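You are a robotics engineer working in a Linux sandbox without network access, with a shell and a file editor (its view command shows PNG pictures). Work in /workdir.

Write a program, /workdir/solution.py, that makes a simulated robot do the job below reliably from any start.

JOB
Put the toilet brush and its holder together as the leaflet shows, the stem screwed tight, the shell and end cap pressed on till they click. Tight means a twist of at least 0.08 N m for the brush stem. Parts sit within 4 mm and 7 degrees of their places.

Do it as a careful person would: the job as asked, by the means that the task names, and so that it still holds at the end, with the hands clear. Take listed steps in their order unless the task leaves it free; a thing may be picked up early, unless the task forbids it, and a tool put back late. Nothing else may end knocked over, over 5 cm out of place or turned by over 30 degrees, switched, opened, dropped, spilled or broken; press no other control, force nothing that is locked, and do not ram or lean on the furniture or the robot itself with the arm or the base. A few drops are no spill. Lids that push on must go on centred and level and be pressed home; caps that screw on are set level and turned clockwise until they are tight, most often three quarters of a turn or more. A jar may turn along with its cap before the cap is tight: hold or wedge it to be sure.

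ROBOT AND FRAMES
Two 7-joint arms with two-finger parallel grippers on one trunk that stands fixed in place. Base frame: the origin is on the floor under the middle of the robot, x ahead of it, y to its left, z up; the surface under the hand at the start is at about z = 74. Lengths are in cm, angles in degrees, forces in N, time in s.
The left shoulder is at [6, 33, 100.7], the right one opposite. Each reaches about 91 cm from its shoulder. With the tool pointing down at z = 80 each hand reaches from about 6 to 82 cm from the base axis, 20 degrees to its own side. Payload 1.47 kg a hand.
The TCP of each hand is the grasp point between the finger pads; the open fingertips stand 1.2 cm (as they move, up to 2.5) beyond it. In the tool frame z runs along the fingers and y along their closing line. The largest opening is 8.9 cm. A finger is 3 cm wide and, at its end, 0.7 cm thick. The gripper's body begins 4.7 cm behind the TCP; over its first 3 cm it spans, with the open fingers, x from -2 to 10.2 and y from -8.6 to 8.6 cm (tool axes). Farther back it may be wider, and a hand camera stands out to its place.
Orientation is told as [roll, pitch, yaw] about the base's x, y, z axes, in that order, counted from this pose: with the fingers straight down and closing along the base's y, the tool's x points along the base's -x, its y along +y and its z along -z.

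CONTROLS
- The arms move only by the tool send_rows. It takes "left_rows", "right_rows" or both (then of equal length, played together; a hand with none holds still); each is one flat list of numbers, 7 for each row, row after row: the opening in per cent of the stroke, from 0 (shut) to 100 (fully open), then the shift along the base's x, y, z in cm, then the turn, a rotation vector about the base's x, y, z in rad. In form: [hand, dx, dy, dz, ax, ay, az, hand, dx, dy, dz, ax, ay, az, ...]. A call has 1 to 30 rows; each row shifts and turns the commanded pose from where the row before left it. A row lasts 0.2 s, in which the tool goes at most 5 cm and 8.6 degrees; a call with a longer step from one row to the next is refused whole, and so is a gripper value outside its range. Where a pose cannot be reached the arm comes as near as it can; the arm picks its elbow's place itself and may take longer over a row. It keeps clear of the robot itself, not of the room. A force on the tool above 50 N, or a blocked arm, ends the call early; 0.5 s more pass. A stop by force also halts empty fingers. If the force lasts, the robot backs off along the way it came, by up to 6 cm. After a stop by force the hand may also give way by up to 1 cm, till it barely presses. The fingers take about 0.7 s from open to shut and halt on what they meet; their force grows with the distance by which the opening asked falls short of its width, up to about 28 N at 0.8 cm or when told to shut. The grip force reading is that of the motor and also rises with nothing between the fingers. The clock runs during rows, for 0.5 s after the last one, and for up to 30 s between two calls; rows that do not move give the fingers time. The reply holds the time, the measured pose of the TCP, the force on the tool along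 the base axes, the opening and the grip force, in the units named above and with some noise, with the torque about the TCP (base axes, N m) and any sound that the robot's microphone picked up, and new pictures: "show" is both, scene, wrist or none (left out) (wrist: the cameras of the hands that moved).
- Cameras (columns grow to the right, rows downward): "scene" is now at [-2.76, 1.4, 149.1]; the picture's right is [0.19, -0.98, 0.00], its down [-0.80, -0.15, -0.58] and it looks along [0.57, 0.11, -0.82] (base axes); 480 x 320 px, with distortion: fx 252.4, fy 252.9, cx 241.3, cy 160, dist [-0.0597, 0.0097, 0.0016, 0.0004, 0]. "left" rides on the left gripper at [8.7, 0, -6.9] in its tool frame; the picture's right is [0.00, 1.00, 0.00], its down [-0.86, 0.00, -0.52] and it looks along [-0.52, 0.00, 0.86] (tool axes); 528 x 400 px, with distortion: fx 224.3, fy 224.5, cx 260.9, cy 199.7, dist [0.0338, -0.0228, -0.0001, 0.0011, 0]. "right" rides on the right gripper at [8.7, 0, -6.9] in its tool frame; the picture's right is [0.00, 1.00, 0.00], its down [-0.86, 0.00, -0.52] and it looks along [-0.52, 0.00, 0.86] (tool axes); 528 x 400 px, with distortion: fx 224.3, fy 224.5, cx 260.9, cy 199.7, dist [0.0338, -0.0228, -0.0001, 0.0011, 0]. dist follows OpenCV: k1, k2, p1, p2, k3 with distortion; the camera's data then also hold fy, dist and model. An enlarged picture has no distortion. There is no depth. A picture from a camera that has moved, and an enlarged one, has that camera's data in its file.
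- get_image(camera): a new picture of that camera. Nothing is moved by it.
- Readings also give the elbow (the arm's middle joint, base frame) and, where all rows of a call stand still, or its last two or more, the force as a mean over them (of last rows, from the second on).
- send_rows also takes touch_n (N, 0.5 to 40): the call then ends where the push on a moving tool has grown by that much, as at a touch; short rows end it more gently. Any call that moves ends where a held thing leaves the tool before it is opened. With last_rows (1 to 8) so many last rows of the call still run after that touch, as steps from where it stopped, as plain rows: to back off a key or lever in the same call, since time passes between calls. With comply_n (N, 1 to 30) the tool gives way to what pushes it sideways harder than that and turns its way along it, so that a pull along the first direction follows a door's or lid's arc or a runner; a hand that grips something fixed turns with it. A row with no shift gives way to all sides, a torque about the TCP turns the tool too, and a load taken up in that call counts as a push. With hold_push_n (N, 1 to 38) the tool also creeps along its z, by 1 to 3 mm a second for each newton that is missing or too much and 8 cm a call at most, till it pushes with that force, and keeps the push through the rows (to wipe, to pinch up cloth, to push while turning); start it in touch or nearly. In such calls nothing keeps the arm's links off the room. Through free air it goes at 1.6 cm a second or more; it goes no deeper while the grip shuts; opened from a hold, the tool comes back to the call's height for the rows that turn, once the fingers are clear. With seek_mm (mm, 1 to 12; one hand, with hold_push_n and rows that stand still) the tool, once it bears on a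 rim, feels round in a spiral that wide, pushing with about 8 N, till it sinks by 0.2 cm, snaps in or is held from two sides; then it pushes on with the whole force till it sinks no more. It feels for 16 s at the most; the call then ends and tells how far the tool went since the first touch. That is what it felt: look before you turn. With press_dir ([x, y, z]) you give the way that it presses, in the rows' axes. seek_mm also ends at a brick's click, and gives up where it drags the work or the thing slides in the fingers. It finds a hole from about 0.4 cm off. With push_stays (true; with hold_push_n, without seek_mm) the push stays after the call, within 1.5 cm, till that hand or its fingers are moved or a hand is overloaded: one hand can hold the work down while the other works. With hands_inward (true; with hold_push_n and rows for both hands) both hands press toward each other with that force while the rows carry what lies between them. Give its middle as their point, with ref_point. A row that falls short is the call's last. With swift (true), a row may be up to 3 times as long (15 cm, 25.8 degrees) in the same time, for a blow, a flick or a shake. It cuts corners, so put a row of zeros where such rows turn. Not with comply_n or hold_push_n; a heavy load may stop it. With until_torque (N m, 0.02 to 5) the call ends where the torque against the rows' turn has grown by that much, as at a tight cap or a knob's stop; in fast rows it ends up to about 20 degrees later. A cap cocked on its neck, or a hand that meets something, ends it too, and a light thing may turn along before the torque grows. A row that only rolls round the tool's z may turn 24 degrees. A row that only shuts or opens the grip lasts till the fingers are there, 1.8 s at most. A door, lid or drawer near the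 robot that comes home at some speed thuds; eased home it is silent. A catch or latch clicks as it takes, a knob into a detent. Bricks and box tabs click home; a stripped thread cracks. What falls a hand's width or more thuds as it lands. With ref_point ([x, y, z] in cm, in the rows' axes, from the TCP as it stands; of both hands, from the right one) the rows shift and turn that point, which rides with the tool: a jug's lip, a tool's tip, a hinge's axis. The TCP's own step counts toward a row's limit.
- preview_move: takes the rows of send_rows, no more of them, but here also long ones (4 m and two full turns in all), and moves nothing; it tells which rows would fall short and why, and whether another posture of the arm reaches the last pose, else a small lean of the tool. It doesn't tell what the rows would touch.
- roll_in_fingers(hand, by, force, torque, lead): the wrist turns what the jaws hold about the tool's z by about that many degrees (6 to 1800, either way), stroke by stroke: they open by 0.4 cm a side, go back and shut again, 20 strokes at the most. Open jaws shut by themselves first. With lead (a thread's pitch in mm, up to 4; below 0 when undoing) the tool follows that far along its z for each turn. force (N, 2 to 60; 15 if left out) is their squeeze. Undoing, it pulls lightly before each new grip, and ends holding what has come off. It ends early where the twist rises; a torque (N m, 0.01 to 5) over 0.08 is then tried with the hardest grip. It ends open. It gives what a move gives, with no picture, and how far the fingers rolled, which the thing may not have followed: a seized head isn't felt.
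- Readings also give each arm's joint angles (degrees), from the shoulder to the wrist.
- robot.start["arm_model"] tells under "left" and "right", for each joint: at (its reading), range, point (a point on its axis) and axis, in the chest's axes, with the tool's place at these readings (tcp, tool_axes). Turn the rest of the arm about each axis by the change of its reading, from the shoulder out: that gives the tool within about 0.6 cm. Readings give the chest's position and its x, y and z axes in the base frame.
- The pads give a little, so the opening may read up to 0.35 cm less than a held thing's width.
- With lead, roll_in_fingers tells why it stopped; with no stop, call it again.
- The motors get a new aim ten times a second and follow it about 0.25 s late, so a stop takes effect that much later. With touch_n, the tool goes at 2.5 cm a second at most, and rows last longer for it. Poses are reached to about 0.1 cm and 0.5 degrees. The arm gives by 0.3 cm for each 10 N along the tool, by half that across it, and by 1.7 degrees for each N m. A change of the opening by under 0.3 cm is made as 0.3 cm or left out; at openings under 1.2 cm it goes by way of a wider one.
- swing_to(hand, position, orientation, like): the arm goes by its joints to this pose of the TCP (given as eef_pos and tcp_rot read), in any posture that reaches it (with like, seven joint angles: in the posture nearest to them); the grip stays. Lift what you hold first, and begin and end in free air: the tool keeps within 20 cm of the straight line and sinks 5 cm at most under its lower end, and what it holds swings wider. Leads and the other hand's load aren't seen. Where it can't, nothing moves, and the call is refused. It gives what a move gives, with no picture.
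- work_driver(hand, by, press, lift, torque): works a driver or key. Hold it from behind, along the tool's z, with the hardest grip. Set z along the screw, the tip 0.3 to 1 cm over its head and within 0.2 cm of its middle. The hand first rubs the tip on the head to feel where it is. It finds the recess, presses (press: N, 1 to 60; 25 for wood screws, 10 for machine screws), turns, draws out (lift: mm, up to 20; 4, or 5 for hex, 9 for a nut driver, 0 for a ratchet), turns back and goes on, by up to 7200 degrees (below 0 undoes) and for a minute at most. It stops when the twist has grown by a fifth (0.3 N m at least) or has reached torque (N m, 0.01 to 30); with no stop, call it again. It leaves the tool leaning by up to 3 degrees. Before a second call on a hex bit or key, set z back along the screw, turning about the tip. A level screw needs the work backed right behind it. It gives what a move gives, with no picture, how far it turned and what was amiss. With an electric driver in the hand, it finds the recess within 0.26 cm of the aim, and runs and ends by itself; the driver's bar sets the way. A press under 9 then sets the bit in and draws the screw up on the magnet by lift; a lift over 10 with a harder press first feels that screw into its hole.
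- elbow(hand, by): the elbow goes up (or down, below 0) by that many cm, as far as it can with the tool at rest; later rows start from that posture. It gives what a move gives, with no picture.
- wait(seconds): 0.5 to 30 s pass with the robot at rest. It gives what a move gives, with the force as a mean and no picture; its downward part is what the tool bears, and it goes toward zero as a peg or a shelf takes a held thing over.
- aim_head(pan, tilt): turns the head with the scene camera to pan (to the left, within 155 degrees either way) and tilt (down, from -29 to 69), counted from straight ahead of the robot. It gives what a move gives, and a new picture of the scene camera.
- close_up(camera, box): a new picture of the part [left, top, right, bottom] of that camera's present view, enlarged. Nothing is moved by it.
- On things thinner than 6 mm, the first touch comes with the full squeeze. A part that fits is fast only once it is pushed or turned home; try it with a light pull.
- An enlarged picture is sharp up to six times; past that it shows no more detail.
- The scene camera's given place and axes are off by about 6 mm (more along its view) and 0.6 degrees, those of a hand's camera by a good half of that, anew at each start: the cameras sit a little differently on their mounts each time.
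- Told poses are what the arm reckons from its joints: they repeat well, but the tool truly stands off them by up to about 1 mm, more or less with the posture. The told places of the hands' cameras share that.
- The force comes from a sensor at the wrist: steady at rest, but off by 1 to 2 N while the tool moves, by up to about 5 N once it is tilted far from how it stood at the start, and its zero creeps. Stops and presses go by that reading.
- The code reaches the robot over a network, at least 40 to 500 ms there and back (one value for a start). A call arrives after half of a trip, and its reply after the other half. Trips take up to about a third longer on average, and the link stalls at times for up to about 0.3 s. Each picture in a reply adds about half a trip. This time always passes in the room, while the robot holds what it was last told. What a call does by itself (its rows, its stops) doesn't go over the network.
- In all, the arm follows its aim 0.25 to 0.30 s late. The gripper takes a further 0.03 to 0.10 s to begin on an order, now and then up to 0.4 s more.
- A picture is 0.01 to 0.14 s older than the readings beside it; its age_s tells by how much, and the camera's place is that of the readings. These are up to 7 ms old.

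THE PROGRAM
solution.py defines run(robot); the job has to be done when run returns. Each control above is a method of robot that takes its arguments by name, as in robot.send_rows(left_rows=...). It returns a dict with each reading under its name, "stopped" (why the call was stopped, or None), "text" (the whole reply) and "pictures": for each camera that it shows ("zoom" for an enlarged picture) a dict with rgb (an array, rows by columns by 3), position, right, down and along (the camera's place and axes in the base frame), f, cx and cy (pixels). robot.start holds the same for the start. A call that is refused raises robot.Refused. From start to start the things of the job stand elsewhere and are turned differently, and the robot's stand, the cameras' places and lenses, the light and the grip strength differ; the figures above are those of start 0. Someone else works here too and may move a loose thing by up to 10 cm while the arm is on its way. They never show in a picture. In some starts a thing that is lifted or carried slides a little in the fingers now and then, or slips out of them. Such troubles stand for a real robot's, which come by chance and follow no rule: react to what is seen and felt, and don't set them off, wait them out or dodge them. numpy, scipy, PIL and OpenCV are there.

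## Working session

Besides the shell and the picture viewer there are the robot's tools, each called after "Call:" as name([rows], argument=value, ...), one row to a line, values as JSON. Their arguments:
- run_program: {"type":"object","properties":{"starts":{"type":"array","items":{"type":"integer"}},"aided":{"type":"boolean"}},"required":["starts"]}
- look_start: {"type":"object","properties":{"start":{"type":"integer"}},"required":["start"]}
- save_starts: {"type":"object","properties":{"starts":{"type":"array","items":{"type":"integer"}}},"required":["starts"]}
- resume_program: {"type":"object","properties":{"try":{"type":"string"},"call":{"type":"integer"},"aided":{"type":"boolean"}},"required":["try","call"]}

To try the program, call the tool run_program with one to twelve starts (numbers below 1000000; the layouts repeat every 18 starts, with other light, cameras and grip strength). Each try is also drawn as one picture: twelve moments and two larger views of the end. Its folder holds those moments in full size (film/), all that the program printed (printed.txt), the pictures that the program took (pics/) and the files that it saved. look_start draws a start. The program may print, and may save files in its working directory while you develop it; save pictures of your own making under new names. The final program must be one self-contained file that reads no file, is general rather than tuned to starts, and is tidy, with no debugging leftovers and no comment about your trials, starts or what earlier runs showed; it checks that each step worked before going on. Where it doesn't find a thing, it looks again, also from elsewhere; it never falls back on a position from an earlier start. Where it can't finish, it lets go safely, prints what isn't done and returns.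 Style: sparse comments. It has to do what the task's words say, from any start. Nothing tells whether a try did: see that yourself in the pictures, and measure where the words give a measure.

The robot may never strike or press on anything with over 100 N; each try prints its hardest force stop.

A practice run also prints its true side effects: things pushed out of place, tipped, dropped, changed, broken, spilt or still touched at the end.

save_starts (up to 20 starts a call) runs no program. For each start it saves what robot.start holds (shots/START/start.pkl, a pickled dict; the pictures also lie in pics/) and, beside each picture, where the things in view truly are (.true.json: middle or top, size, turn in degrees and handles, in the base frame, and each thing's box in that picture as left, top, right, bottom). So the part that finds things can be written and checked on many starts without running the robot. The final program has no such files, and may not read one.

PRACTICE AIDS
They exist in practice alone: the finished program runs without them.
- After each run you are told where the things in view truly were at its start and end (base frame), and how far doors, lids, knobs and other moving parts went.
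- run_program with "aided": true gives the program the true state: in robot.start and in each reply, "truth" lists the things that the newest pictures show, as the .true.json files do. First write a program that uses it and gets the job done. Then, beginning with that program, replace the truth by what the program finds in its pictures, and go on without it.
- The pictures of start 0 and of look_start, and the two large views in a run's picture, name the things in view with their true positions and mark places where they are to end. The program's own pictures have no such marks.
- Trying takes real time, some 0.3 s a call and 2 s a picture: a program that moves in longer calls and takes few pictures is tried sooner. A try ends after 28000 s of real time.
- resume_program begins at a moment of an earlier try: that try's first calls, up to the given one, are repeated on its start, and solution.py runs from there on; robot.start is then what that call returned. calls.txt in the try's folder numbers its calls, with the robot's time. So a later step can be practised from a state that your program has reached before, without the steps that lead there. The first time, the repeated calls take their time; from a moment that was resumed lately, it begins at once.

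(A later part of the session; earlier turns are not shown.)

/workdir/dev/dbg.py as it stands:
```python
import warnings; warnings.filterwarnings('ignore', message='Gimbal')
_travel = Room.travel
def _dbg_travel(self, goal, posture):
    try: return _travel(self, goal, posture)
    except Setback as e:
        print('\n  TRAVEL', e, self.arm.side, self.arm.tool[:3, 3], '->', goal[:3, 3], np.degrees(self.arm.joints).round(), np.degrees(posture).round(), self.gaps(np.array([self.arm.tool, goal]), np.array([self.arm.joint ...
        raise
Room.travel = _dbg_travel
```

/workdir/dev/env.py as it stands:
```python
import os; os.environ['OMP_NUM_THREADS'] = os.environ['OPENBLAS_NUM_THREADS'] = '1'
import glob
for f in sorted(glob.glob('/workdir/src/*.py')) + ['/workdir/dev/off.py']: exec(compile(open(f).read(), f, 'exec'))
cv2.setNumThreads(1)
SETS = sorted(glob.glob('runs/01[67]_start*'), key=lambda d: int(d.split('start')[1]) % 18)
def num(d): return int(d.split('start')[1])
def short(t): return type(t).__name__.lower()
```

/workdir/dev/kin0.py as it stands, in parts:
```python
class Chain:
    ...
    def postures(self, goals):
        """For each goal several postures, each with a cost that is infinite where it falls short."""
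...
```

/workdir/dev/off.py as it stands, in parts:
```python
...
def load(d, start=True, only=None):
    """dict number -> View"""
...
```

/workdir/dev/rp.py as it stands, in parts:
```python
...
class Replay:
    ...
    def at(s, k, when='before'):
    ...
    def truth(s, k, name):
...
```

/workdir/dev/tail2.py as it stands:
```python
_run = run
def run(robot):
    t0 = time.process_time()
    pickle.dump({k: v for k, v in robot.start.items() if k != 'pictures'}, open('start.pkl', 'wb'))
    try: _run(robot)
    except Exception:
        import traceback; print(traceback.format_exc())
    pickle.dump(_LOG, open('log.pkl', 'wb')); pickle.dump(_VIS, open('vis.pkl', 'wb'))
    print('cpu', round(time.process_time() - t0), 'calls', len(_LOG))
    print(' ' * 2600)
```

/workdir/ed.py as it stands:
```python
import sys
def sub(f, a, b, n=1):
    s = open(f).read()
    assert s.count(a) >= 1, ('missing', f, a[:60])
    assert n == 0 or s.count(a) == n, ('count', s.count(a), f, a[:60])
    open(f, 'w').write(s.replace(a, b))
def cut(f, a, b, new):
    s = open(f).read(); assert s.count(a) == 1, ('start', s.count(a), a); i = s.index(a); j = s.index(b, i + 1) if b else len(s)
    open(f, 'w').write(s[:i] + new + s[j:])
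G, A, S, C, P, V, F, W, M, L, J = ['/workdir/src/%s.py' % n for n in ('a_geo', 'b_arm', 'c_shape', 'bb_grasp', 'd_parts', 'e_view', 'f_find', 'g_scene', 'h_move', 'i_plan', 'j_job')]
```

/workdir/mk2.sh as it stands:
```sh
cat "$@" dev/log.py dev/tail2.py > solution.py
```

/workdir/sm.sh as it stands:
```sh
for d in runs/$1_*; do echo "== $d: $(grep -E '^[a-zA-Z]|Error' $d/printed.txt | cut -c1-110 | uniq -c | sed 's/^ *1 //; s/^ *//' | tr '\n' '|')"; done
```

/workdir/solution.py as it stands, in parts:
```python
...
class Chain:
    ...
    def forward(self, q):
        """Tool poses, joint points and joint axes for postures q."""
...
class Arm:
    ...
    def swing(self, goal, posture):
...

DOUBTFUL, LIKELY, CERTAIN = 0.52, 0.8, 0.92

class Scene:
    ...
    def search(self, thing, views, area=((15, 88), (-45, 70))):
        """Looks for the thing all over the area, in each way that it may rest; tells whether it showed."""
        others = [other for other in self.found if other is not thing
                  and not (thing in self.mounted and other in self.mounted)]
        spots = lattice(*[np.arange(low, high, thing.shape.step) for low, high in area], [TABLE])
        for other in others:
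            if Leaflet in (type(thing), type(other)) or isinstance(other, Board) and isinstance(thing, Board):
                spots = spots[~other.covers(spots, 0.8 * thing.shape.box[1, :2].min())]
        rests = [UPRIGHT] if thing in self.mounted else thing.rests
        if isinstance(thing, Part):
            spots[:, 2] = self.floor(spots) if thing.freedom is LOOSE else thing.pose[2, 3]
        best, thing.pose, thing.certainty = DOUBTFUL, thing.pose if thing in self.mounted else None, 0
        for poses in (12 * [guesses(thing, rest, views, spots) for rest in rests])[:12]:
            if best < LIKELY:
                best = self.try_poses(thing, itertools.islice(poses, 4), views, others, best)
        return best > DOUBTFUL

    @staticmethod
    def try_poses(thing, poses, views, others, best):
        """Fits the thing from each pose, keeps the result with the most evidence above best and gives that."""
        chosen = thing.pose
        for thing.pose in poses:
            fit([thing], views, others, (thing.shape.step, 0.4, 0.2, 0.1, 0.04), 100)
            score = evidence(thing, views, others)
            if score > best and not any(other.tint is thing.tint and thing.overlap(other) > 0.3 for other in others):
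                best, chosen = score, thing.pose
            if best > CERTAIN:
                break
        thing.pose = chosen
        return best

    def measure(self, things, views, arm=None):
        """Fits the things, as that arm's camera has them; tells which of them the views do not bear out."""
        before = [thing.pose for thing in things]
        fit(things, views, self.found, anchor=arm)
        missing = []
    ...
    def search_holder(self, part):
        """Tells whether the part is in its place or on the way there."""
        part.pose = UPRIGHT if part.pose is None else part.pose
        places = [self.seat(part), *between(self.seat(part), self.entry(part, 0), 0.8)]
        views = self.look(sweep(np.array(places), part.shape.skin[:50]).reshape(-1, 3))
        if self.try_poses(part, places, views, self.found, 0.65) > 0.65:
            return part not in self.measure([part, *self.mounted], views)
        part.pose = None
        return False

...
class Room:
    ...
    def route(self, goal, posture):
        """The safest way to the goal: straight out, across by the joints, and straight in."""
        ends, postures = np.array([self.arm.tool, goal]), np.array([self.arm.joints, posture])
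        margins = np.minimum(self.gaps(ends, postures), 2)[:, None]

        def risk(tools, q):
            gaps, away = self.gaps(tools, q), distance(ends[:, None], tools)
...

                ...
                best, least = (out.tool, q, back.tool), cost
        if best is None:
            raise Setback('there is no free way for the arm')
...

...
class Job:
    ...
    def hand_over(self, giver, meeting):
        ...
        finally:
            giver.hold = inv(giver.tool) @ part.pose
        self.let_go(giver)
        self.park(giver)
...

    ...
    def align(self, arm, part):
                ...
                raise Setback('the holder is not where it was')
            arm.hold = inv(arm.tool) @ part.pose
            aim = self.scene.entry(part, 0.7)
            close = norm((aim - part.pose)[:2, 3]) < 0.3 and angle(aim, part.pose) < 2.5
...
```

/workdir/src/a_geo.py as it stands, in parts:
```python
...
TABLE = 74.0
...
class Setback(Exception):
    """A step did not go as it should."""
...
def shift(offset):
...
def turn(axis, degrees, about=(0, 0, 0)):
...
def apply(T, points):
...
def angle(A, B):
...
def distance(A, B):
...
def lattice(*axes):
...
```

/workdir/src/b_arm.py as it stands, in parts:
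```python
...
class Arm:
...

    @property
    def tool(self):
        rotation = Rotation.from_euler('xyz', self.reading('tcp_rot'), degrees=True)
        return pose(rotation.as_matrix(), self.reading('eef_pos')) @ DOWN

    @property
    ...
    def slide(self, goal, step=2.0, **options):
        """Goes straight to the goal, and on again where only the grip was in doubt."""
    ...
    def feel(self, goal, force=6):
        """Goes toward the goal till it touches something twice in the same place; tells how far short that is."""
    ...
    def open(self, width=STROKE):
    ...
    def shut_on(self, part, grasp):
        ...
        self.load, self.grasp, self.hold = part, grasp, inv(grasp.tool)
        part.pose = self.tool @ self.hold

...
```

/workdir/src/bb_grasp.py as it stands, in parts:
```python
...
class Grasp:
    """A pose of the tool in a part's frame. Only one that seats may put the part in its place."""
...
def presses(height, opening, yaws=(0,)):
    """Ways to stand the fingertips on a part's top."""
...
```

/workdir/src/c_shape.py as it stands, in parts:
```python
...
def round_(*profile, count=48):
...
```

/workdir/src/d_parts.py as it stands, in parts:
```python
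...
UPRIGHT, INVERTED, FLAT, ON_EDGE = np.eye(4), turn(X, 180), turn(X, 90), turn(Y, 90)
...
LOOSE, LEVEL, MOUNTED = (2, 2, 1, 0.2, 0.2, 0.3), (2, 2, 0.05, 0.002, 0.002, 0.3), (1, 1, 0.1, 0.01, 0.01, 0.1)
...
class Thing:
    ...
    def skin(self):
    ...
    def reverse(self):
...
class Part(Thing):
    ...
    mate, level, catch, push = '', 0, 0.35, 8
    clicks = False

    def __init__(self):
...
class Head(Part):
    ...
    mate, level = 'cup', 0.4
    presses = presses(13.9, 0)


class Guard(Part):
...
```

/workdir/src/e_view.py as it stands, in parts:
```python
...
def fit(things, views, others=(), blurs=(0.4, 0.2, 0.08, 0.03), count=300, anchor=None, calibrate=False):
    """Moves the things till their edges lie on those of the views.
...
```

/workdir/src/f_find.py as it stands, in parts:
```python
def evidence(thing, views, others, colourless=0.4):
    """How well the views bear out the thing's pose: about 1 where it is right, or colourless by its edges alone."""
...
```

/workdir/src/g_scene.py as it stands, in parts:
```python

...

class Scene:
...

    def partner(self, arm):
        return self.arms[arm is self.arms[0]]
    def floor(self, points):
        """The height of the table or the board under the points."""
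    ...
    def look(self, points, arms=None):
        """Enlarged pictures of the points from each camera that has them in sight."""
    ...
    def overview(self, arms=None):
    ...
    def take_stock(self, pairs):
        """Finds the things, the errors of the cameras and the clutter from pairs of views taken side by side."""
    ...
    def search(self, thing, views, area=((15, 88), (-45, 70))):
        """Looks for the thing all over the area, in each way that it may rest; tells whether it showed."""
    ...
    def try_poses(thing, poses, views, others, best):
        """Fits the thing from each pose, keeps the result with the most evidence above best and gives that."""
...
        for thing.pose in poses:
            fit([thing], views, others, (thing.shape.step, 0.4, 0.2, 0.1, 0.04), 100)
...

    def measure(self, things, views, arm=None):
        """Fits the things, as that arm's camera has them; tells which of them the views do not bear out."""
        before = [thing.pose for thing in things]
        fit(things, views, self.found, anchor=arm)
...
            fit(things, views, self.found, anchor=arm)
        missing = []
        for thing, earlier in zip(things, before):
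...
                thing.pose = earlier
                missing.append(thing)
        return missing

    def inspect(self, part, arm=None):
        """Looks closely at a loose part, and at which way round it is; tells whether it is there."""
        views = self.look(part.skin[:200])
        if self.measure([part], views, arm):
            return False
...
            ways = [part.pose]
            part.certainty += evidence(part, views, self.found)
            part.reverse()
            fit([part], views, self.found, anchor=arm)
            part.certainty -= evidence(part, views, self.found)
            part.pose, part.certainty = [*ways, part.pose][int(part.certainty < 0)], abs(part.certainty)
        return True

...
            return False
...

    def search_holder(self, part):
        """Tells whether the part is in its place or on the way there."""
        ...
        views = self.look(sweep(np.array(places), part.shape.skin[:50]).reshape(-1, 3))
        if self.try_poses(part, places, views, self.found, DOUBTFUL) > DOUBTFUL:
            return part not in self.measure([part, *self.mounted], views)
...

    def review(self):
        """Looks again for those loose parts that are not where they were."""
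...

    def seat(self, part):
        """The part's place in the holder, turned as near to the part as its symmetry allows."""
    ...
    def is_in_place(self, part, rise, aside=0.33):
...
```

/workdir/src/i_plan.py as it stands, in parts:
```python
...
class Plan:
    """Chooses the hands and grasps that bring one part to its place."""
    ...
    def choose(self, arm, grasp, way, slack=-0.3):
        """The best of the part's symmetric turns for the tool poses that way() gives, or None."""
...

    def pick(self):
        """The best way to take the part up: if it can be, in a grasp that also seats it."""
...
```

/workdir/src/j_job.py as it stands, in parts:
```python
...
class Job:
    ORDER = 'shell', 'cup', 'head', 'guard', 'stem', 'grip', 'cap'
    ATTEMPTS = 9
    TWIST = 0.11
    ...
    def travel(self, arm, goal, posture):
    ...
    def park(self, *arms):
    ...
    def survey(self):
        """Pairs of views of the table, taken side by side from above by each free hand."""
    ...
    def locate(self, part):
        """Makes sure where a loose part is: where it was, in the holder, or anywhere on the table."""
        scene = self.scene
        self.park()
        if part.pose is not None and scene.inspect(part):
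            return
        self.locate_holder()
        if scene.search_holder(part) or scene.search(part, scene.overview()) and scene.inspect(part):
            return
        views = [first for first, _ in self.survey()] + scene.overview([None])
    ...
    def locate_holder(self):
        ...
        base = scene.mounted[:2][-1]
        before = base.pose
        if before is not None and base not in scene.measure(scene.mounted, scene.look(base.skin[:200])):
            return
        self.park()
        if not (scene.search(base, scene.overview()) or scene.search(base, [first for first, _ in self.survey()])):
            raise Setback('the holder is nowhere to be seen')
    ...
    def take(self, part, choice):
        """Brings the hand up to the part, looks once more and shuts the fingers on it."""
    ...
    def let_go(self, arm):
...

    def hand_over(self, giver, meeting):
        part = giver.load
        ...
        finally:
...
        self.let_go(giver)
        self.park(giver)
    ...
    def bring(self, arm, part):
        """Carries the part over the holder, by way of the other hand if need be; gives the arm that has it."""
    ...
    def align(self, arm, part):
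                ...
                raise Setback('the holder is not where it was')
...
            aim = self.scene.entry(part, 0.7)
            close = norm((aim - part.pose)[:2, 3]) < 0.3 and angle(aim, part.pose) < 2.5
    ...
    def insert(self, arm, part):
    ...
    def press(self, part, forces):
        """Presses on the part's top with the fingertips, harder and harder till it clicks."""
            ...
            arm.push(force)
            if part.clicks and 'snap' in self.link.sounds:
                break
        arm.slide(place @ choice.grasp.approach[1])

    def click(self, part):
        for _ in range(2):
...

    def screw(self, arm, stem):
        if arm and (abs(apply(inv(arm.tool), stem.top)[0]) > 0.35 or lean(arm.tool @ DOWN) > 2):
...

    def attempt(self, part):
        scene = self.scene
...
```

```bash
cd /workdir && cat > /tmp/e1.py <<'EOF'
from ed import *
sub(W, """        chosen = thing.pose
        for thing.pose in poses:""", """        chosen, others = thing.pose, [other for other in others if other is not thing]
        for thing.pose in poses:""")
cut(W, "    def measure(self", "    def search_holder", '''    def measure(self, things, views, arm=None):
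        """Fits the things, as that arm's camera has them; tells which of them the views do not bear out."""
        before = [thing.pose for thing in things]
        fit(things, views, self.found, anchor=arm)
        bearer = self.bearer
        if bearer and bearer.load in things and self.search_hand(bearer, views):
            fit(things, views, self.found, anchor=arm)
        missing = []
        for thing, earlier in zip(things, before):
            if evidence(thing, views, self.found, 0.85) < FAIR:
                thing.pose = earlier
                missing.append(thing)
        return missing

    def inspect(self, part, arm=None):
        """Looks closely at a loose part, and at which way round it is; tells whether it is there."""
        views = self.look(part.skin[:200])
        if self.measure([part], views, arm):
            return False
        if part.reversible and not self.is_in_place(part, 1.5, 1):
            ways = [part.pose]
            part.certainty += evidence(part, views, self.found)
            part.reverse()
            fit([part], views, self.found, anchor=arm)
            part.certainty -= evidence(part, views, self.found)
            part.pose, part.certainty = [*ways, part.pose][int(part.certainty < 0)], abs(part.certainty)
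        return True

    def search_hand(self, arm, views):
        """Tells whether the arm's load shows better where it may have slid or swung to between the pads."""
        score = evidence(arm.load, views, self.found)
        if score > LIKELY:
            return False
        slips = sorted(lattice((-1.6, 0, 1.6), (-1.6, 0, 1.6, 3.2), range(-48, 49, 12)), key=lambda s: norm(s / (1, 1, 9)))
        poses = [arm.tool @ turn(Y, swing) @ shift((x, 0, z)) @ arm.hold for x, z, swing in slips]
        return self.try_poses(arm.load, poses, views, self.found, score + 0.05) > score + 0.05

''')
sub(W, "DOUBTFUL, LIKELY, CERTAIN = 0.52, 0.8, 0.92", "DOUBTFUL, FAIR, LIKELY, CERTAIN = 0.52, 0.65, 0.8, 0.92")
sub(W, "self.found, 0.65) > 0.65:", "self.found, DOUBTFUL) > DOUBTFUL:")
sub(W, """    def partner(self, arm):""", """    @property
    def bearer(self):
        return next((arm for arm in self.arms if arm.load), None)

    def partner(self, arm):""")
sub(A, """        part.pose = self.tool @ self.hold
""", """        part.pose = self.tool @ self.hold

    def update_hold(self):
        self.hold = inv(self.tool) @ self.load.pose
        tool = inv(self.hold)
        if distance(tool, self.grasp.tool) > 0.6 or angle(tool, self.grasp.tool) > 8:
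            self.grasp = Grasp(tool, self.grasp.width, 0, self.grasp.seats)
""")
sub(J, "            giver.hold = inv(giver.tool) @ part.pose\n", "            giver.update_hold()\n")
sub(J, "            arm.hold = inv(arm.tool) @ part.pose\n", "            arm.update_hold()\n")
EOF
PYTHONPATH=. python3 /tmp/e1.py && cat > dev/t14.py <<'EOF'
exec(open('dev/rp.py').read().split("if __name__")[0])
import time
for run, k, side in (('023_start3', 15, 'left'),):
    R = Replay(run); things, views = R.at(k); sc = R.sc; p = things[0]
    a = R.job.link.arms[side]; a.load = p; a.hold = inv(a.tool) @ p.pose
    t = time.time(); m = sc.measure(things, views, R.arm)
    print(run, k, m, p.middle, R.truth(k, p.name)['centre'], evidence(p, views, sc.found), angle(a.tool @ a.hold, p.pose), round(time.time() - t, 1), 's')
EOF
python3 dev/t14.py; grep -n "grip \[" runs/022_start14/printed.txt | cut -c1-130 | tail -12
```

```text
023_start3 15 [] [43.61 -6.47 96.43] [43.7, -6.5, 96.5] 0.9785978962715846 6.578199441166567 0.3 s
57:  V6 search lllrrrsss grip [ 48.91 -24.44  78.94] l0 e1.00 err[ 0.  -0.1 -0.1]
467:  V48 measure lrs grip [ 48.75 -24.42  79.21] l0 e1.17 err[-0.1 -0.1  0.2]
477:  V49 measure lrs grip [ 48.83 -24.55  79.18] l0 e1.13 err[-0.1 -0.3  0.2]
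490:  V50 measure lrs grip [ 51.9    9.01 113.38] l0 e1.16 err[-0.  -0.3  0.1] ; stem [52.03  9.18 98.3 ] l0 e1.25 err[ 0.  -0.2 -
507:  V51 measure lrs grip [ 52.11   9.22 101.4 ] l1 e0.57 err[ 0.  -0.2 -1.9] ; stem [52.13  9.2  98.36] l1 e0.58 err[ 0.  -0.2  
```

```bash
cd /workdir && cat > /tmp/e2.py <<'EOF'
from ed import *
sub(L, "    def pick(self):", '''    def lowering(self, arm):
        """A tool pose and posture that have the held part just over a free, level spot."""
        room, shape = self.rooms[arm], self.part.shape
        spots = lattice(range(30, 64, 4), range(-30, 58, 4), [TABLE + 4])
        spots = spots[np.ptp(room.floor(spots[:, None] + round_((shape.radius, 0))), axis=1) == 0]
        merit = np.minimum(room.tree.query(spots)[0], shape.radius + 5) - 0.02 * norm(spots - arm.chain.points[0], axis=1)
        for rest, spot, yaw in itertools.product((UPRIGHT, FLAT, INVERTED), spots[np.argsort(-merit)[:6]], (0, 90, 180)):
            place = shift(spot - apply(rest, shape.skin - shape.middle)[:, 2].min() * Z)
            place = place @ turn(Z, yaw) @ rest @ shift(-shape.middle)
            if choice := self.choose(arm, arm.grasp, lambda T: [place, shift(-4 * Z) @ place] @ T @ arm.grasp.tool):
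                return place @ choice.turn @ arm.grasp.tool, choice.posture
        raise Setback('there is no free spot for it')

    def pick(self):''')
sub(J, "    def hand_over(self", '''    def set_down(self, arm):
        with contextlib.suppress(Setback):
            self.park(self.scene.partner(arm))
            self.travel(arm, *Plan(self.scene, arm.load).lowering(arm))
        if arm.load:
            arm.feel(shift((TABLE - arm.tool[2, 3]) * Z) @ arm.tool, 4)
            self.let_go(arm)

    def hand_over(self''')
cut(J, "    def attempt(self", None, '''    def settle(self, part):
        """Makes sure that the part sits in its place, and presses on it where it stands proud."""
        scene = self.scene
        for force in (part.push + 8, 36, None):
            self.park()
            if not scene.search_holder(part):
                raise Setback('it does not show in the holder')
            if scene.is_in_place(part, 0.22):
                return
            if not (force and scene.is_in_place(part, max(part.catch, 1))):
                raise Setback('it does not sit in its place')
            self.press(part, (force, force))

    def attempt(self, part):
        scene, arm = self.scene, self.scene.bearer
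        if not (arm or self.has_clicked(part)):
            self.locate(part)
            if not scene.is_in_place(part, part.catch):
                arm = self.take(part, Plan(scene, part).pick())
                arm.slide(shift(4 * Z) @ arm.tool, 1)
        if arm:
            arm = self.bring(arm, part)
            self.insert(arm, part)
        if isinstance(part, Stem):
            self.screw(arm, part)
        if part.clicks:
            self.click(part)
        else:
            self.settle(part)

    def mount(self, part):
        scene, failures_in_hand = self.scene, 0
        self.link.sounds = ''
        for _ in range(self.ATTEMPTS):
            try:
                if failures_in_hand > 2:
                    self.set_down(scene.bearer)
                self.attempt(part)
            except Setback as setback:
                print(f'{part.name}: {setback}')
                failures_in_hand = failures_in_hand + 1 if scene.bearer else 0
            else:
                part.freedom = MOUNTED
                scene.mounted.append(part)
                return
        raise Setback(f'the {part.name} could not be put in its place')

    def withdraw(self):
        for arm in self.arms:
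            with contextlib.suppress(Setback):
                if arm.load:
                    self.set_down(arm)
                self.park(arm)

    def assemble(self):
        """Does the job and gives the names of the parts that are not in their places."""
        scene = self.scene
        parts = [scene.things[name] for name in self.ORDER]
        try:
            scene.take_stock(self.survey())
            self.locate_holder()
            for part in parts:
                self.mount(part)
        except Setback as setback:
            print(f'Stopped: {setback}.')
        self.withdraw()
        return [part.name for part in parts if part not in scene.mounted or not scene.still_sits(part)]


def run(robot):
    if undone := Job(robot).assemble():
        print(f'Not done. These are not in their places: {", ".join(undone)}.')
    else:
        print('The brush and its holder are put together.')
''')
cut(J, "    def click(self", "    def screw", '''    def has_clicked(self, part):
        return part.clicks and 'snap' in self.link.sounds

    def click(self, part):
        for _ in range(2):
            if not self.has_clicked(part):
                self.press(part, (15, 25, 32, 38, 38))
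        if not self.has_clicked(part):
            if isinstance(part, Shell):  # it only clicks the right way up
                part.reverse()
                part.certainty = 1
            raise Setback('it did not click')
        part.pose = self.scene.seat(part)

''')
sub(J, "            if part.clicks and 'snap' in self.link.sounds:\n", "            if self.has_clicked(part):\n")
sub(J, "ATTEMPTS = 9", "ATTEMPTS = 12")
sub(J, """        self.park()
        if part.pose is not None and scene.inspect(part):
            return
        self.locate_holder()
""", """        self.park()
        self.locate_holder()
        scene.review(part)
        if part.pose is not None and scene.inspect(part):
            return
""")
cut(W, "    def review(self", "    def seat(self", '''    def still_sits(self, part):
        return part.concealed or not self.measure([part], self.look(part.skin[:200])) and self.is_in_place(part, 0.4, 0.4)

    def review(self, current):
        """Looks again for those other loose parts that are not where they were."""
        loose = {part: part.pose for part in self.found if part.freedom is LOOSE and part is not current}
        views = self.look(np.concatenate([part.skin[:40] for part in loose])) if loose else []
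        for part in self.measure(list(loose), views) if loose else []:
            if not self.inspect(part) and not self.search(part, self.overview()):
                part.pose = loose[part]

''')
sub(P, "    clicks = False\n", "    clicks = concealed = False\n")
sub(P, "    presses = presses(13.9, 0)\n", "    presses = presses(13.9, 0)\n    concealed = True\n")
EOF
PYTHONPATH=. python3 /tmp/e2.py; cat dev/t9.py; cat dev/fake.py
```

```text
exec(open('dev/env.py').read()); exec(open('dev/fake.py').read()); exec(open('dev/dbg.py').read())
lays = [int(a) for a in sys.argv[1:]]
for d in SETS:
    L = num(d) % 18
    if L not in lays: continue
    job = fake_job(d); sc = job.scene
    poses, sc.clutter = pickle.load(open(f'dev/scene{L}.pkl', 'rb'))
    for n, t in sc.things.items(): t.pose = poses[n]
    sc.inspect = lambda part, arm=None: True
    sc.look = lambda *a, **k: []
    sc.measure = lambda *a, **k: []
    def sh(part): part.pose = sc.seat(part); return True
    sc.search_holder = sh
    shut = Arm.shut_on
    def shut_on(self, part, grasp):
        job.link.solid = grasp.width; shut(self, part, grasp)
        z = (part.pose @ grasp.tool)[:3, 2]
        print(f'[{self.side[0].upper()} {type(grasp).__name__[0]} c{grasp.cost:.1f} s{int(grasp.seats)} dip{np.degrees(np.arccos(-z[2])):.0f} rel{np.degrees(np.arccos(-grasp.tool[2, 2])):.0f} z{self.tool[2, 3]:.0f}]', end=' ')
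    Arm.shut_on = shut_on
    def push(self, force, rows=5, **o): job.link.sounds += 'snap'
    Arm.push = push
    act = Arm.act
    def act2(self, control, **kw):
        if control == 'roll_in_fingers': return 'torque asked'
        job.link.solid = self.grasp.width if self.load else job.link.solid if self.width == 0 else 0
        return act(self, control, **kw)
    Arm.act = act2
    print('layout', L)
    for name in job.ORDER:
        t0 = time.process_time(); job.link.n.clear(); part = sc.things[name]; print('  ', name, end=' ')
        try:
            job.link.sounds = ''; job.attempt(part)
        except Setback as e:
            import traceback
            print('FAIL', e, [f.name for f in traceback.extract_tb(e.__traceback__)][1:], end=' ')
            for a in job.arms: a.load = None
            part.pose = UPRIGHT; part.pose = sc.seat(part)
        part.freedom = MOUNTED; sc.mounted.append(part)
        print(f'{time.process_time() - t0:.0f}s rows', sum(n for n in job.link.n if n != 'swing'), 'swings', job.link.n.count('swing'), flush=True)
    Arm.shut_on = shut; Arm.act = act
# offline scene from a survey set
class FakeLink(Link):
    def __call__(self, control, **kw):
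        if control == 'aim_head': return {'pictures': {'scene': self.scene_pic}}
        if control == 'swing_to':
            self.n.append('swing'); self.put(kw['hand'], pose(Rotation.from_euler('xyz', kw['orientation'], degrees=True).as_matrix(), kw['position']) @ DOWN, np.radians(kw['like'])); return {'stopped': None}
        assert control == 'send_rows', control
        side = 'left' if 'left_rows' in kw else 'right'; arm = self.arms[side]; T = arm.tool; q = arm.joints[None]
        rows = np.reshape(kw[side + '_rows'], (-1, 7)); self.n.append(len(rows))
        assert norm(rows[:, 1:4], axis=1).max() < 5 and np.degrees(norm(rows[:, 4:], axis=1)).max() < 8.6
        for r in rows:
            T = pose(cv2.Rodrigues(r[4:])[0] @ T[:3, :3], T[:3, 3] + r[1:4]); q = arm.chain.solve([T], q, 8)[0]
        self.put(side, T, q[0]); self.readings[side + '_opening'] = max(rows[-1, 0] * STROKE / 100, self.solid)
        return {'stopped': None}
    def put(self, side, T, q):
        self.readings.update({side + '_eef_pos': T[:3, 3], side + '_tcp_rot': Rotation.from_matrix((T @ DOWN)[:3, :3]).as_euler('xyz', degrees=True), side + '_joint angles': np.degrees(q)})
def fake_job(d):
    global Link
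    st = pickle.load(open(d + '/start.pkl', 'rb')); st['pictures'] = {c: readpic(f'{d}/pics/000_{c}.png') for c in ('scene', 'left', 'right')}
    keep = Link; Link = FakeLink; FakeLink.scene_pic = st['pictures']['scene']
    job = Job(FakeRobot(st)); Link = keep
    job.link.arms = {a.side: a for a in job.arms}; job.link.n = []; job.link.solid = 0
    return job
```

```bash
cd /workdir && cat > /tmp/e3.py <<'EOF'
from ed import *
cut(W, "    def still_sits(self", "    def seat(self", '''    def still_sits(self, part):
        shows = part not in self.measure(self.mounted, self.look(part.skin[:200]))
        return (shows or part.concealed) and self.is_in_place(part, 0.4, 0.4)

    def review(self, current):
        """Looks again for those other loose parts that are not where they were."""
        if loose := {part: part.pose for part in self.found if part.freedom is LOOSE and part is not current}:
            for part in self.measure(list(loose), self.look(np.concatenate([part.skin[:40] for part in loose]))):
                if not self.inspect(part) and not self.search(part, self.overview()):
                    part.pose = loose[part]

''')
sub(W, """                missing.append(thing)
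        return missing
""", """                missing.append(thing)
                if thing in self.mounted[1:]:
                    thing.pose = self.seat(thing)
        return missing
""")
sub(J, """            self.locate_holder()
            for part in parts:
                self.mount(part)
""", """            for part in parts:
                self.mount(part)
            self.locate_holder()
""")
sub(J, """        scene = self.scene
        self.park()
        self.locate_holder()
        scene.review(part)
""", """        scene = self.scene
        self.locate_holder()
        scene.review(part)
""")
sub(J, """        before = base.pose
        if before is not None and base not in scene.measure(scene.mounted, scene.look(base.skin[:200])):
            return
        self.park()
""", """        before = base.pose
        self.park()
        if before is not None and base not in scene.measure(scene.mounted, scene.look(base.skin[:200])):
            return
""")
sub('dev/t9.py', "    sc.measure = lambda", "    sc.review = lambda p: None\n    sc.measure = lambda")
EOF
PYTHONPATH=. python3 /tmp/e3.py; sed -e "s/job.link.sounds = ''; job.attempt(part)/job.park(); a = job.take(part, Plan(sc, part).pick()); a.slide(shift(4 * Z) @ a.tool); a = job.bring(a, part); t1 = time.process_time(); g, q = Plan(sc, part).lowering(a); print('low', (g @ a.hold)[:3, 3].round(1), round(lean(g @ a.hold)), round(time.process_time() - t1, 1), end=' '); job.travel(a, g, q); job.link.sounds = ''; job.attempt(part)/" dev/t9.py > dev/t15.py; (python3 dev/t15.py 3 > /tmp/a.txt 2>&1 &  python3 dev/t15.py 12 > /tmp/b.txt 2>&1; wait); cut -c1-200 /tmp/a.txt /tmp/b.txt
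```

```text
layout 3
   shell [L H c1.4 s1 dip56 rel36 z86] low [ 62. -22.  78.] 0 0.0 4s rows 66 swings 21
   cup [L G c0.3 s1 dip0 rel0 z86] low [34. 38. 78.] 0 0.0 3s rows 68 swings 14
   head [R G c0.0 s1 dip1 rel0 z86] FAIL there is no free spot for it ['lowering'] 2s rows 27 swings 5
   guard [R G c0.3 s1 dip1 rel0 z78] low [30. -6. 78.] 0 0.0 3s rows 63 swings 15
   stem [R G c0.0 s1 dip0 rel0 z91] low [38. -2. 78.] 0 0.1 2s rows 48 swings 11
   grip [L G c0.0 s1 dip0 rel0 z82] low [30. 22. 78.] 0 0.1 3s rows 65 swings 13
   cap [L G c1.2 s1 dip18 rel20 z78] low [30. 26. 78.] 0 0.1 4s rows 40 swings 12
layout 12
   shell [L H c0.5 s1 dip51 rel0 z86] low [30.  6. 78.] 0 0.0 2s rows 61 swings 16
   cup [L G c0.3 s1 dip0 rel0 z86] low [34. 46. 78.] 0 0.0 3s rows 68 swings 16
   head [L G c2.1 s1 dip3 rel90 z77] low [34. 46. 78.] 0 0.0 8s rows 95 swings 20
   guard [L G c0.3 s1 dip1 rel0 z79] low [34. 30. 78.] 0 0.1 2s rows 59 swings 11
   stem [R G c0.0 s0 dip70 rel70 z84] [L G c0.0 s1 dip36 rel0 z94] low [38. 46. 78.] 0 0.1 7s rows 86 swings 16
   grip [L G c0.4 s1 dip20 rel20 z82] low [30. 30. 78.] 0 0.1 4s rows 69 swings 15
   cap [L G c0.3 s1 dip1 rel0 z77] low [30. 30. 78.] 0 0.2 
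  TRAVEL there is no free way for the arm left [30.   30.   80.85] -> [ 48.6   15.31 111.65] [ -69.   54.   99.  153.  115.  -63. -122.] [22. -3.  0. 95.  0. 87.  0.] [4.   2.22]
FAIL there is no free way for the arm ['attempt', 'bring', 'travel', '_dbg_travel', 'travel', 'route'] 19s rows 48 swings 10
```

```bash
cd /workdir && cat > /tmp/e4.py <<'EOF'
from ed import *
cut(L, "        merit = np.minimum(", "    def pick(self):", '''        clear = np.minimum(room.tree.query(spots)[0], shape.radius + 4)
        spots = spots[np.argsort(0.05 * np.abs(spots[:, 1] - arm.chain.points[0, 1] / 2) - clear)[:24:3]]
        for rest, spot, yaw in itertools.product((UPRIGHT, FLAT, INVERTED), spots, range(0, 360, 90)):
            place = shift(spot - apply(rest, shape.skin - shape.middle)[:, 2].min() * Z)
            place = place @ turn(Z, yaw) @ rest @ shift(-shape.middle)
            choice = self.choose(arm, arm.grasp, lambda T: [place, shift(-4 * Z) @ place] @ T @ arm.grasp.tool)
            if choice and choice.cost < 1.2:
                return place @ choice.turn @ arm.grasp.tool, choice.posture
        raise Setback('there is no free spot for it')

''')
cut(M, "        if best is None:", None, '''        return best

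    def go(self, route, goal):
        if not route:
            raise Setback('there is no free way for the arm')
        arm, (out, postures, back) = self.arm, route
        tools = np.array([*self.chain.forward(postures[:-1])[0], back])
        stopped = arm.slide(out, 3)
        for leg in np.array_split(np.arange(len(tools)), 1 + len(tools) // 11):
            stopped = stopped or arm.swing(tools[leg[-1]], postures[leg[-1]])
        if stopped or arm.slide(goal) or distance(arm.tool, goal) > 0.8 or angle(arm.tool, goal) > 3:
            raise Setback('the arm did not get where it should')

    def travel(self, goal, posture):
        """Takes the arm to the goal, by way of its parking place where there is no direct route."""
        if not (route := self.route(goal, posture)):
            parked = self.chain.forward(self.arm.parked[None])[0][0]
            self.go(self.route(parked, self.arm.parked), parked)
        self.go(route or self.route(goal, posture), goal)
''')
EOF
PYTHONPATH=. python3 /tmp/e4.py; (python3 dev/t15.py 3 > /tmp/a.txt 2>&1 &  python3 dev/t15.py 12 > /tmp/b.txt 2>&1; wait); cut -c1-200 /tmp/a.txt /tmp/b.txt | grep -E "FAIL|Error|head|cap"; bash mk2.sh src/*.py; python3 -c "import ast;ast.parse(open('solution.py').read())"
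```

```text
   head [R G c0.0 s1 dip1 rel0 z86] low [38. -2. 78.] 0 0.0 3s rows 71 swings 11
   cap [L G c1.2 s1 dip18 rel20 z78] low [30. 18. 78.] 0 0.1 4s rows 58 swings 12
   head [L G c2.1 s1 dip3 rel90 z77] low [30.  2. 78.] 0 0.0 11s rows 95 swings 20
   cap [L G c0.3 s1 dip1 rel0 z77] low [30. 18. 78.] 0 0.1 5s rows 53 swings 9
```

Call:
run_program(starts=[0,3,6,12], aided=true)

```text
start 0: the program ran to its end; ended at 1015 s after 802 calls; force stops 0; side effects: none; picture: runs/024_start0/film.png
truly, at the start (base frame, cm): holder foot middle [49.0, 13.1, 74.9], turned -173.0 degrees; drip cup middle [44.3, 42.8, 79.6], turned -140.0 degrees; brush head middle [39.4, 2.3, 80.9], turned 11.0 degrees; splash guard middle [36.9, 26.4, 75.2], turned -109.0 degrees; handle grip middle [53.3, 3.2, 78.2], turned 65.0 degrees; holder shell middle [49.8, 28.6, 76.9], turned 97.0 degrees; brush stem middle [55.3, -20.9, 83.0], turned -92.0 degrees; end cap middle [60.0, 0.6, 75.0], turned -93.0 degrees; cistern block box middle [61.0, -33.5, 78.1], turned -86.0 degrees; brush parts board middle [45.4, -15.1, 75.6], turned -92.0 degrees; cistern block box middle [70.0, -33.0, 78.1], turned -96.0 degrees; yellow display tray left inner wall middle [65.5, -43.1, 74.1], turned to 0.0 degrees (shut 90.0, open 0.0); yellow display tray left wall top middle [65.5, -46.0, 74.1], turned to 0.0 degrees (shut 90.0, open 0.0); yellow display tray left front ear middle [56.1, -48.9, 74.1], turned to 0.0 degrees (shut 90.0, open 0.0); yellow display tray left outer wall middle [65.5, -49.0, 74.1], turned to 0.0 degrees (shut 90.0, open 0.0); brush leaflet middle [78.2, 14.3, 87.3], turned -92.0 degrees
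truly, at the end (base frame, cm): holder foot middle [49.0, 13.1, 74.9], turned -173.0 degrees; drip cup middle [49.0, 13.0, 81.7], turned -173.0 degrees; brush head middle [49.1, 13.0, 84.2], turned 6.0 degrees; splash guard middle [49.0, 13.1, 87.0], turned -173.0 degrees; handle grip middle [49.1, 13.0, 101.3], turned 66.0 degrees; holder shell middle [49.0, 13.1, 80.1], turned 7.0 degrees; brush stem middle [49.1, 13.0, 98.3], turned -144.0 degrees; end cap middle [49.1, 13.0, 106.6], turned 131.0 degrees; cistern block box middle [61.0, -33.5, 78.1], turned -86.0 degrees; brush parts board middle [45.5, -15.3, 75.6], turned -92.0 degrees; holder parts board middle [47.2, 46.2, 74.5], turned -94.0 degrees; yellow display tray left front ear middle [56.1, -48.9, 74.1], turned to 0.0 degrees (shut 90.0, open 0.0); bleach ticket middle [53.6, 77.2, 77.1], turned -90.0 degrees
truly, parts that move: yellow display tray left inner wall turns from 90 (shut) to 0 (open) degrees: 0 at the start, 0 to 0 on the way, 0 at the end; yellow display tray left wall top turns from 90 (shut) to 0 (open) degrees: 0 at the start, 0 to 0 on the way, 0 at the end; yellow display tray left front ear turns from 90 (shut) to 0 (open) degrees: 0 at the start, 0 to 0 on the way, 0 at the end; yellow display tray left outer wall turns from 90 (shut) to 0 (open) degrees: 0 at the start, 0 to 0 on the way, 0 at the end; yellow display tray left back ear turns from 90 (shut) to 0 (open) degrees: 0 at the start, 0 to 0 on the way, 0 at the end; yellow display tray front wall turns from 90 (shut) to 0 (open) degrees: 0 at the start, 0 to 0 on the way, 0 at the end

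start 3: the program ran to its end; ended at 666 s after 481 calls; force stops 0; side effects: none; picture: runs/024_start3/film.png
truly, at the start (base frame, cm): holder foot middle [48.2, 9.6, 74.9], turned 131.0 degrees; drip cup middle [41.9, 39.8, 79.6], turned -84.0 degrees; brush head middle [40.2, -2.7, 80.9], turned -35.0 degrees; splash guard middle [32.2, 22.7, 75.2], turned -3.0 degrees; handle grip middle [28.8, 7.1, 78.2], turned -98.0 degrees; holder shell middle [22.9, 36.6, 77.2], turned -88.0 degrees; brush stem middle [48.9, -27.1, 83.0], turned -87.0 degrees; end cap middle [30.7, -31.4, 75.8], turned -159.0 degrees; brush parts board middle [38.6, -22.1, 75.6], turned -87.0 degrees; brush leaflet middle [71.2, 8.9, 87.3], turned -94.0 degrees; holder parts board middle [41.9, 39.8, 74.5], turned -84.0 degrees; cistern block box middle [56.0, -38.5, 78.1], turned -86.0 degrees; cistern block box middle [65.0, -38.0, 78.1], turned -96.0 degrees
truly, at the end (base frame, cm): holder foot middle [47.9, 9.7, 74.9], turned 132.0 degrees; drip cup middle [48.0, 9.7, 81.7], turned 129.0 degrees; brush head middle [48.1, 9.6, 84.2], turned -51.0 degrees; splash guard middle [48.0, 9.6, 87.0], turned -52.0 degrees; handle grip middle [48.1, 9.6, 101.3], turned -54.0 degrees; holder shell middle [47.9, 9.7, 80.1], turned 131.0 degrees; brush stem middle [48.1, 9.6, 98.3], turned -34.0 degrees; end cap middle [48.1, 9.6, 106.6], turned -92.0 degrees; cistern block box middle [56.0, -38.5, 78.1], turned -86.0 degrees; brush parts board middle [38.6, -22.1, 75.6], turned -87.0 degrees; bleach ticket middle [48.6, 72.2, 77.1], turned -90.0 degrees; toilet cleaner ticket middle [53.4, 72.2, 77.1], turned -90.0 degrees; small toilet cleaner bottle middle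 [61.5, 65.1, 82.9], turned 78.0 degrees; cistern block box middle [65.0, -38.0, 78.1], turned -96.0 degrees; yellow display tray left front ear middle [51.1, -53.9, 74.1], turned to 0.0 degrees (shut 90.0, open 0.0); small floor cleaner bottle middle [61.6, 74.0, 82.9], turned -100.0 degrees
truly, parts that move: yellow display tray left inner wall turns from 90 (shut) to 0 (open) degrees: 0 at the start, 0 to 0 on the way, 0 at the end; yellow display tray left front ear turns from 90 (shut) to 0 (open) degrees: 0 at the start, 0 to 0 on the way, 0 at the end; yellow display tray left wall top turns from 90 (shut) to 0 (open) degrees: 0 at the start, 0 to 0 on the way, 0 at the end; yellow display tray left outer wall turns from 90 (shut) to 0 (open) degrees: 0 at the start, 0 to 0 on the way, 0 at the end; yellow display tray left back ear turns from 90 (shut) to 0 (open) degrees: 0 at the start, 0 to 0 on the way, 0 at the end; yellow display tray front wall turns from 90 (shut) to 0 (open) degrees: 0 at the start, 0 to 0 on the way, 0 at the end

start 6: the program ran to its end; ended at 683 s after 508 calls; force stops 0; side effects: none; picture: runs/024_start6/film.png
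truly, at the start (base frame, cm): holder foot middle [59.7, 25.2, 74.9], turned -95.0 degrees; drip cup middle [50.2, 52.6, 79.6], turned -95.0 degrees; brush head middle [42.7, 21.3, 80.9], turned 37.0 degrees; splash guard middle [39.2, 33.5, 75.2], turned 115.0 degrees; handle grip middle [59.1, -5.0, 79.0], turned 33.0 degrees; holder shell middle [54.0, 40.6, 77.5], turned 171.0 degrees; brush stem middle [61.6, -15.2, 83.0], turned -91.0 degrees; end cap middle [49.7, 4.4, 75.0], turned -34.0 degrees; brush parts board middle [51.7, -9.5, 75.6], turned -91.0 degrees; cistern block box middle [66.0, -28.5, 78.1], turned -86.0 degrees; cistern block box middle [75.0, -28.0, 78.1], turned -96.0 degrees; holder parts board middle [50.2, 52.6, 74.5], turned -95.0 degrees; yellow display tray left front ear middle [61.1, -43.9, 74.1], turned to 0.0 degrees (shut 90.0, open 0.0)
truly, at the end (base frame, cm): holder foot middle [58.8, 24.4, 74.9], turned -108.0 degrees; drip cup middle [58.8, 24.5, 81.7], turned -110.0 degrees; brush head middle [58.9, 24.6, 84.2], turned 69.0 degrees; splash guard middle [58.9, 24.5, 87.0], turned 70.0 degrees; handle grip middle [58.9, 24.5, 101.3], turned 9.0 degrees; holder shell middle [58.8, 24.4, 80.1], turned 72.0 degrees; brush stem middle [58.9, 24.6, 98.3], turned -89.0 degrees; end cap middle [58.9, 24.6, 106.6], turned 133.0 degrees; holder parts board middle [50.2, 52.6, 74.5], turned -95.0 degrees; cistern block box middle [66.0, -28.5, 78.1], turned -86.0 degrees; yellow display tray left front ear middle [61.1, -43.9, 74.1], turned to 0.0 degrees (shut 90.0, open 0.0)
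truly, parts that move: yellow display tray left front ear turns from 90 (shut) to 0 (open) degrees: 0 at the start, 0 to 0 on the way, 0 at the end; yellow display tray left inner wall turns from 90 (shut) to 0 (open) degrees: 0 at the start, 0 to 0 on the way, 0 at the end; yellow display tray left wall top turns from 90 (shut) to 0 (open) degrees: 0 at the start, 0 to 0 on the way, 0 at the end; yellow display tray left outer wall turns from 90 (shut) to 0 (open) degrees: 0 at the start, 0 to 0 on the way, 0 at the end; yellow display tray left back ear turns from 90 (shut) to 0 (open) degrees: 0 at the start, 0 to 0 on the way, 0 at the end; yellow display tray front wall turns from 90 (shut) to 0 (open) degrees: 0 at the start, 0 to 0 on the way, 0 at the end

start 12: the program ran to its end; ended at 1244 s after 847 calls; force stops 0; side effects: none; picture: runs/024_start12/film.png
truly, at the start (base frame, cm): holder foot middle [48.5, 15.3, 74.9], turned -134.0 degrees; drip cup middle [45.2, 42.7, 79.6], turned -20.0 degrees; brush head middle [41.4, 1.3, 75.0], turned 17.0 degrees; splash guard middle [51.0, 52.5, 76.0], turned 1.0 degrees; handle grip middle [53.8, -21.6, 79.0], turned -81.0 degrees; holder shell middle [31.6, 28.2, 76.9], turned -160.0 degrees; brush stem middle [49.6, -23.8, 83.0], turned -93.0 degrees; end cap middle [32.3, 17.3, 75.0], turned 84.0 degrees; brush parts board middle [39.9, -17.7, 75.6], turned -93.0 degrees; brush leaflet middle [73.3, 17.3, 87.3], turned -90.0 degrees; cistern block box middle [56.0, -33.5, 78.1], turned -86.0 degrees; holder parts board middle [41.2, 45.3, 74.5], turned -94.0 degrees; cistern block box middle [65.0, -33.0, 78.1], turned -96.0 degrees; yellow display tray left front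 ear middle [51.1, -48.9, 74.1], turned to 0.0 degrees (shut 90.0, open 0.0); yellow display tray left inner wall middle [60.5, -43.1, 74.1], turned to 0.0 degrees (shut 90.0, open 0.0)
truly, at the end (base frame, cm): holder foot middle [48.9, 16.2, 74.9], turned -120.0 degrees; drip cup middle [48.9, 16.2, 81.7], turned 59.0 degrees; brush head middle [48.9, 16.3, 84.2], turned 60.0 degrees; splash guard middle [48.9, 16.2, 87.0], turned 59.0 degrees; handle grip middle [49.0, 16.3, 101.4], turned -36.0 degrees; holder shell middle [48.9, 16.2, 80.1], turned 61.0 degrees; brush stem middle [48.9, 16.3, 98.3], turned 60.0 degrees; end cap middle [49.0, 16.3, 106.7], turned 106.0 degrees; cistern block box middle [56.0, -33.5, 78.1], turned -86.0 degrees; brush parts board middle [39.9, -17.7, 75.6], turned -93.0 degrees; yellow display tray left front ear middle [51.1, -48.9, 74.1], turned to 0.0 degrees (shut 90.0, open 0.0); holder parts board middle [41.2, 45.3, 74.5], turned -94.0 degrees; bleach ticket middle [48.6, 77.2, 77.1], turned -90.0 degrees; cistern block box middle [65.0, -33.0, 78.1], turned -96.0 degrees; small toilet cleaner bottle middle [61.5, 70.1, 82.9], turned 78.0 degrees; yellow display tray left inner wall middle [60.5, -43.1, 74.1], turned to 0.0 degrees (shut 90.0, open 0.0)
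truly, parts that move: yellow display tray left front ear turns from 90 (shut) to 0 (open) degrees: 0 at the start, 0 to 0 on the way, 0 at the end; yellow display tray left inner wall turns from 90 (shut) to 0 (open) degrees: 0 at the start, 0 to 0 on the way, 0 at the end; yellow display tray left wall top turns from 90 (shut) to 0 (open) degrees: 0 at the start, 0 to 0 on the way, 0 at the end; yellow display tray left outer wall turns from 90 (shut) to 0 (open) degrees: 0 at the start, 0 to 0 on the way, 0 at the end; yellow display tray left back ear turns from 90 (shut) to 0 (open) degrees: 0 at the start, 0 to 0 on the way, 0 at the end
```

```bash
cd /workdir; bash sm.sh 024; cp -r src src_024
```

```text
== runs/024_start0: 3 shell: it does not show where it should|3 shell: it is not as it was|stem: it slipped out of the fingers|3 cap: it does not show where it should|cap: it is nowhere to be seen|2 cap: the holder is not where it was|The brush and its holder are put together.|cpu 188 calls 800|
== runs/024_start12: shell: it did not click|shell: it is not as it was|shell: it did not click|head: it does not show where it should|2 head: no hand can bring it to its place|3 guard: it does not show where it should|3 stem: it is not as it was|cap: the fingers did not get hold of it|cap: it does not show where it should|The brush and its holder are put together.|cpu 167 calls 846|
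== runs/024_start3: shell: it is not as it was|shell: it slipped out of the fingers|guard: the fingers did not get hold of it|The brush and its holder are put together.|cpu 80 calls 481|
== runs/024_start6: 2 guard: it does not show where it should|grip: it is not as it was|2 cap: the holder is not where it was|cap: it does not show where it should|The brush and its holder are put together.|cpu 101 calls 508|
```

```bash
cd /workdir && cat > wy.sh <<'EOF'
# wy.sh run [n] [width]: the vision lines just before each setback
grep -v -E '^ #|^ *$|^>>' runs/$1/printed.txt | grep -B${2:-1} -E '^[a-z]+: ' | grep -v '^--' | sed 's/ measure//; s/  */ /g' | cut -c1-${3:-170}
EOF
for s in 0 6; do echo == $s; bash wy.sh 024_start$s; done
```

```text
== 0
 V15 lrs shell [48.9 13.12 83.48] l0 e0.16/0.20 err[-0.1 -0.1 1.1] ; foot [48.91 13.14 74.79] l0 e0.49/0.52 err[-0.1 0. -0.1]
shell: it does not show where it should
 V16 lrs shell [49.01 13.15 83.4 ] l0 e0.20/0.23 err[-0.1 -0.1 1. ] ; foot [48.91 13.14 74.79] l0 e0.49/0.52 err[-0.1 0. -0.1]
shell: it does not show where it should
 V18 lrs shell [48.95 13.15 81.73] l1 e0.47/0.56 err[-0.1 0.1 -0.1] ; foot [48.87 13.24 74.85] l0 e0.45/0.47 err[-0.1 0.1 -0. ]
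shell: it does not show where it should
 V22 lrs shell [29.56 10.01 79.27] l0 e0.08/0.08 err[-7.2 -1.3 0.1]
shell: it is not as it was
 V29 lrs shell [43.94 -4.04 96.02] l90 e0.32/0.32 err[0. 0.4 0.1]
shell: it is not as it was
 flip shell [0. 1. 0.01] 0.002
shell: it is not as it was
<< take right c0.0 seatsFalse [-0.85 0. 9.61] [ 0.94 0. -0.34]
stem: it slipped out of the fingers
 V74 lrs cap [ 49. 13.1 109.93] l0 e0.27/0.41 err[0.1 0.1 0.3] ; stem [48.96 13.1 98.23] l0 e0.49/0.50 err[-0.1 0.1 -0.1]
cap: it does not show where it should
 V75 lrs cap [ 48.86 13.17 109.92] l0 e0.13/0.18 err[0.1 0.2 0.3] ; stem [48.96 13.1 98.23] l0 e0.41/0.42 err[-0.1 0.1 -0.1]
cap: it does not show where it should
 V76 lrs cap [ 49. 13.11 109.91] l0 e0.21/0.27 err[-0. 0.1 0.3] ; stem [48.96 13.1 98.23] l0 e0.44/0.45 err[-0.1 0.1 -0.1]
cap: it does not show where it should
 V81 lrs cap [ 51.73 -20.91 76.08] l13 e0.56/0.56 err[-0.1 -0. 0.1]
cap: it is nowhere to be seen
 V91 lrs foot [48.94 13.14 74.94] l0 e1.02/1.02 err[-0.1 0. 0. ] ; stem [49.02 13.06 98.23] l0 e0.99/0.99 err[-0.1 0.1 -0.1]
cap: the holder is not where it was
 V94 lrs foot [48.94 13.14 74.94] l0 e1.03/1.03 err[-0.1 0. 0. ] ; stem [49.02 13.07 98.23] l0 e1.00/1.00 err[-0.1 0.1 -0.1]
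cap: the holder is not where it was
== 6
 V34 lrs guard [59.17 24.43 94.82] l0 e0.31/0.37 err[ 0.2 -0.1 0. ] ; head [59.06 24.26 84.21] l0 e0.72/0.88 err[ 0.1 -0.1 0. ]
guard: it does not show where it should
 V35 lrs guard [59.11 24.18 94.82] l0 e0.33/0.38 err[ 0.2 -0. 0. ] ; head [59.09 24.25 84.24] l0 e0.66/0.82 err[ 0.1 -0.1 0. ]
guard: it does not show where it should
 V48 lrs grip [59.08 -5.03 79.05] l0 e1.04/1.04 err[ 0.1 -0. 0. ]
grip: it is not as it was
 V62 lrs foot [59.06 24.41 74.95] l0 e0.86/0.88 err[0.3 0. 0.1] ; stem [59.05 24.55 98.25] l0 e0.97/1.00 err[ 0.2 -0. -0. ]
cap: the holder is not where it was
 V64 lrs foot [59.06 24.41 74.95] l0 e0.94/0.94 err[0.3 0. 0.1] ; stem [59.05 24.55 98.26] l0 e0.96/0.98 err[ 0.2 -0.1 -0. ]
cap: the holder is not where it was
 V65 lr cap [ 59.05 24.53 109.94] l0 e0.12/0.13 err[0. 0. 0.2] ; stem [59.06 24.41 98.25] l0 e0.24/0.24 err[ 0.2 -0.2 -0.1]
cap: it does not show where it should
```

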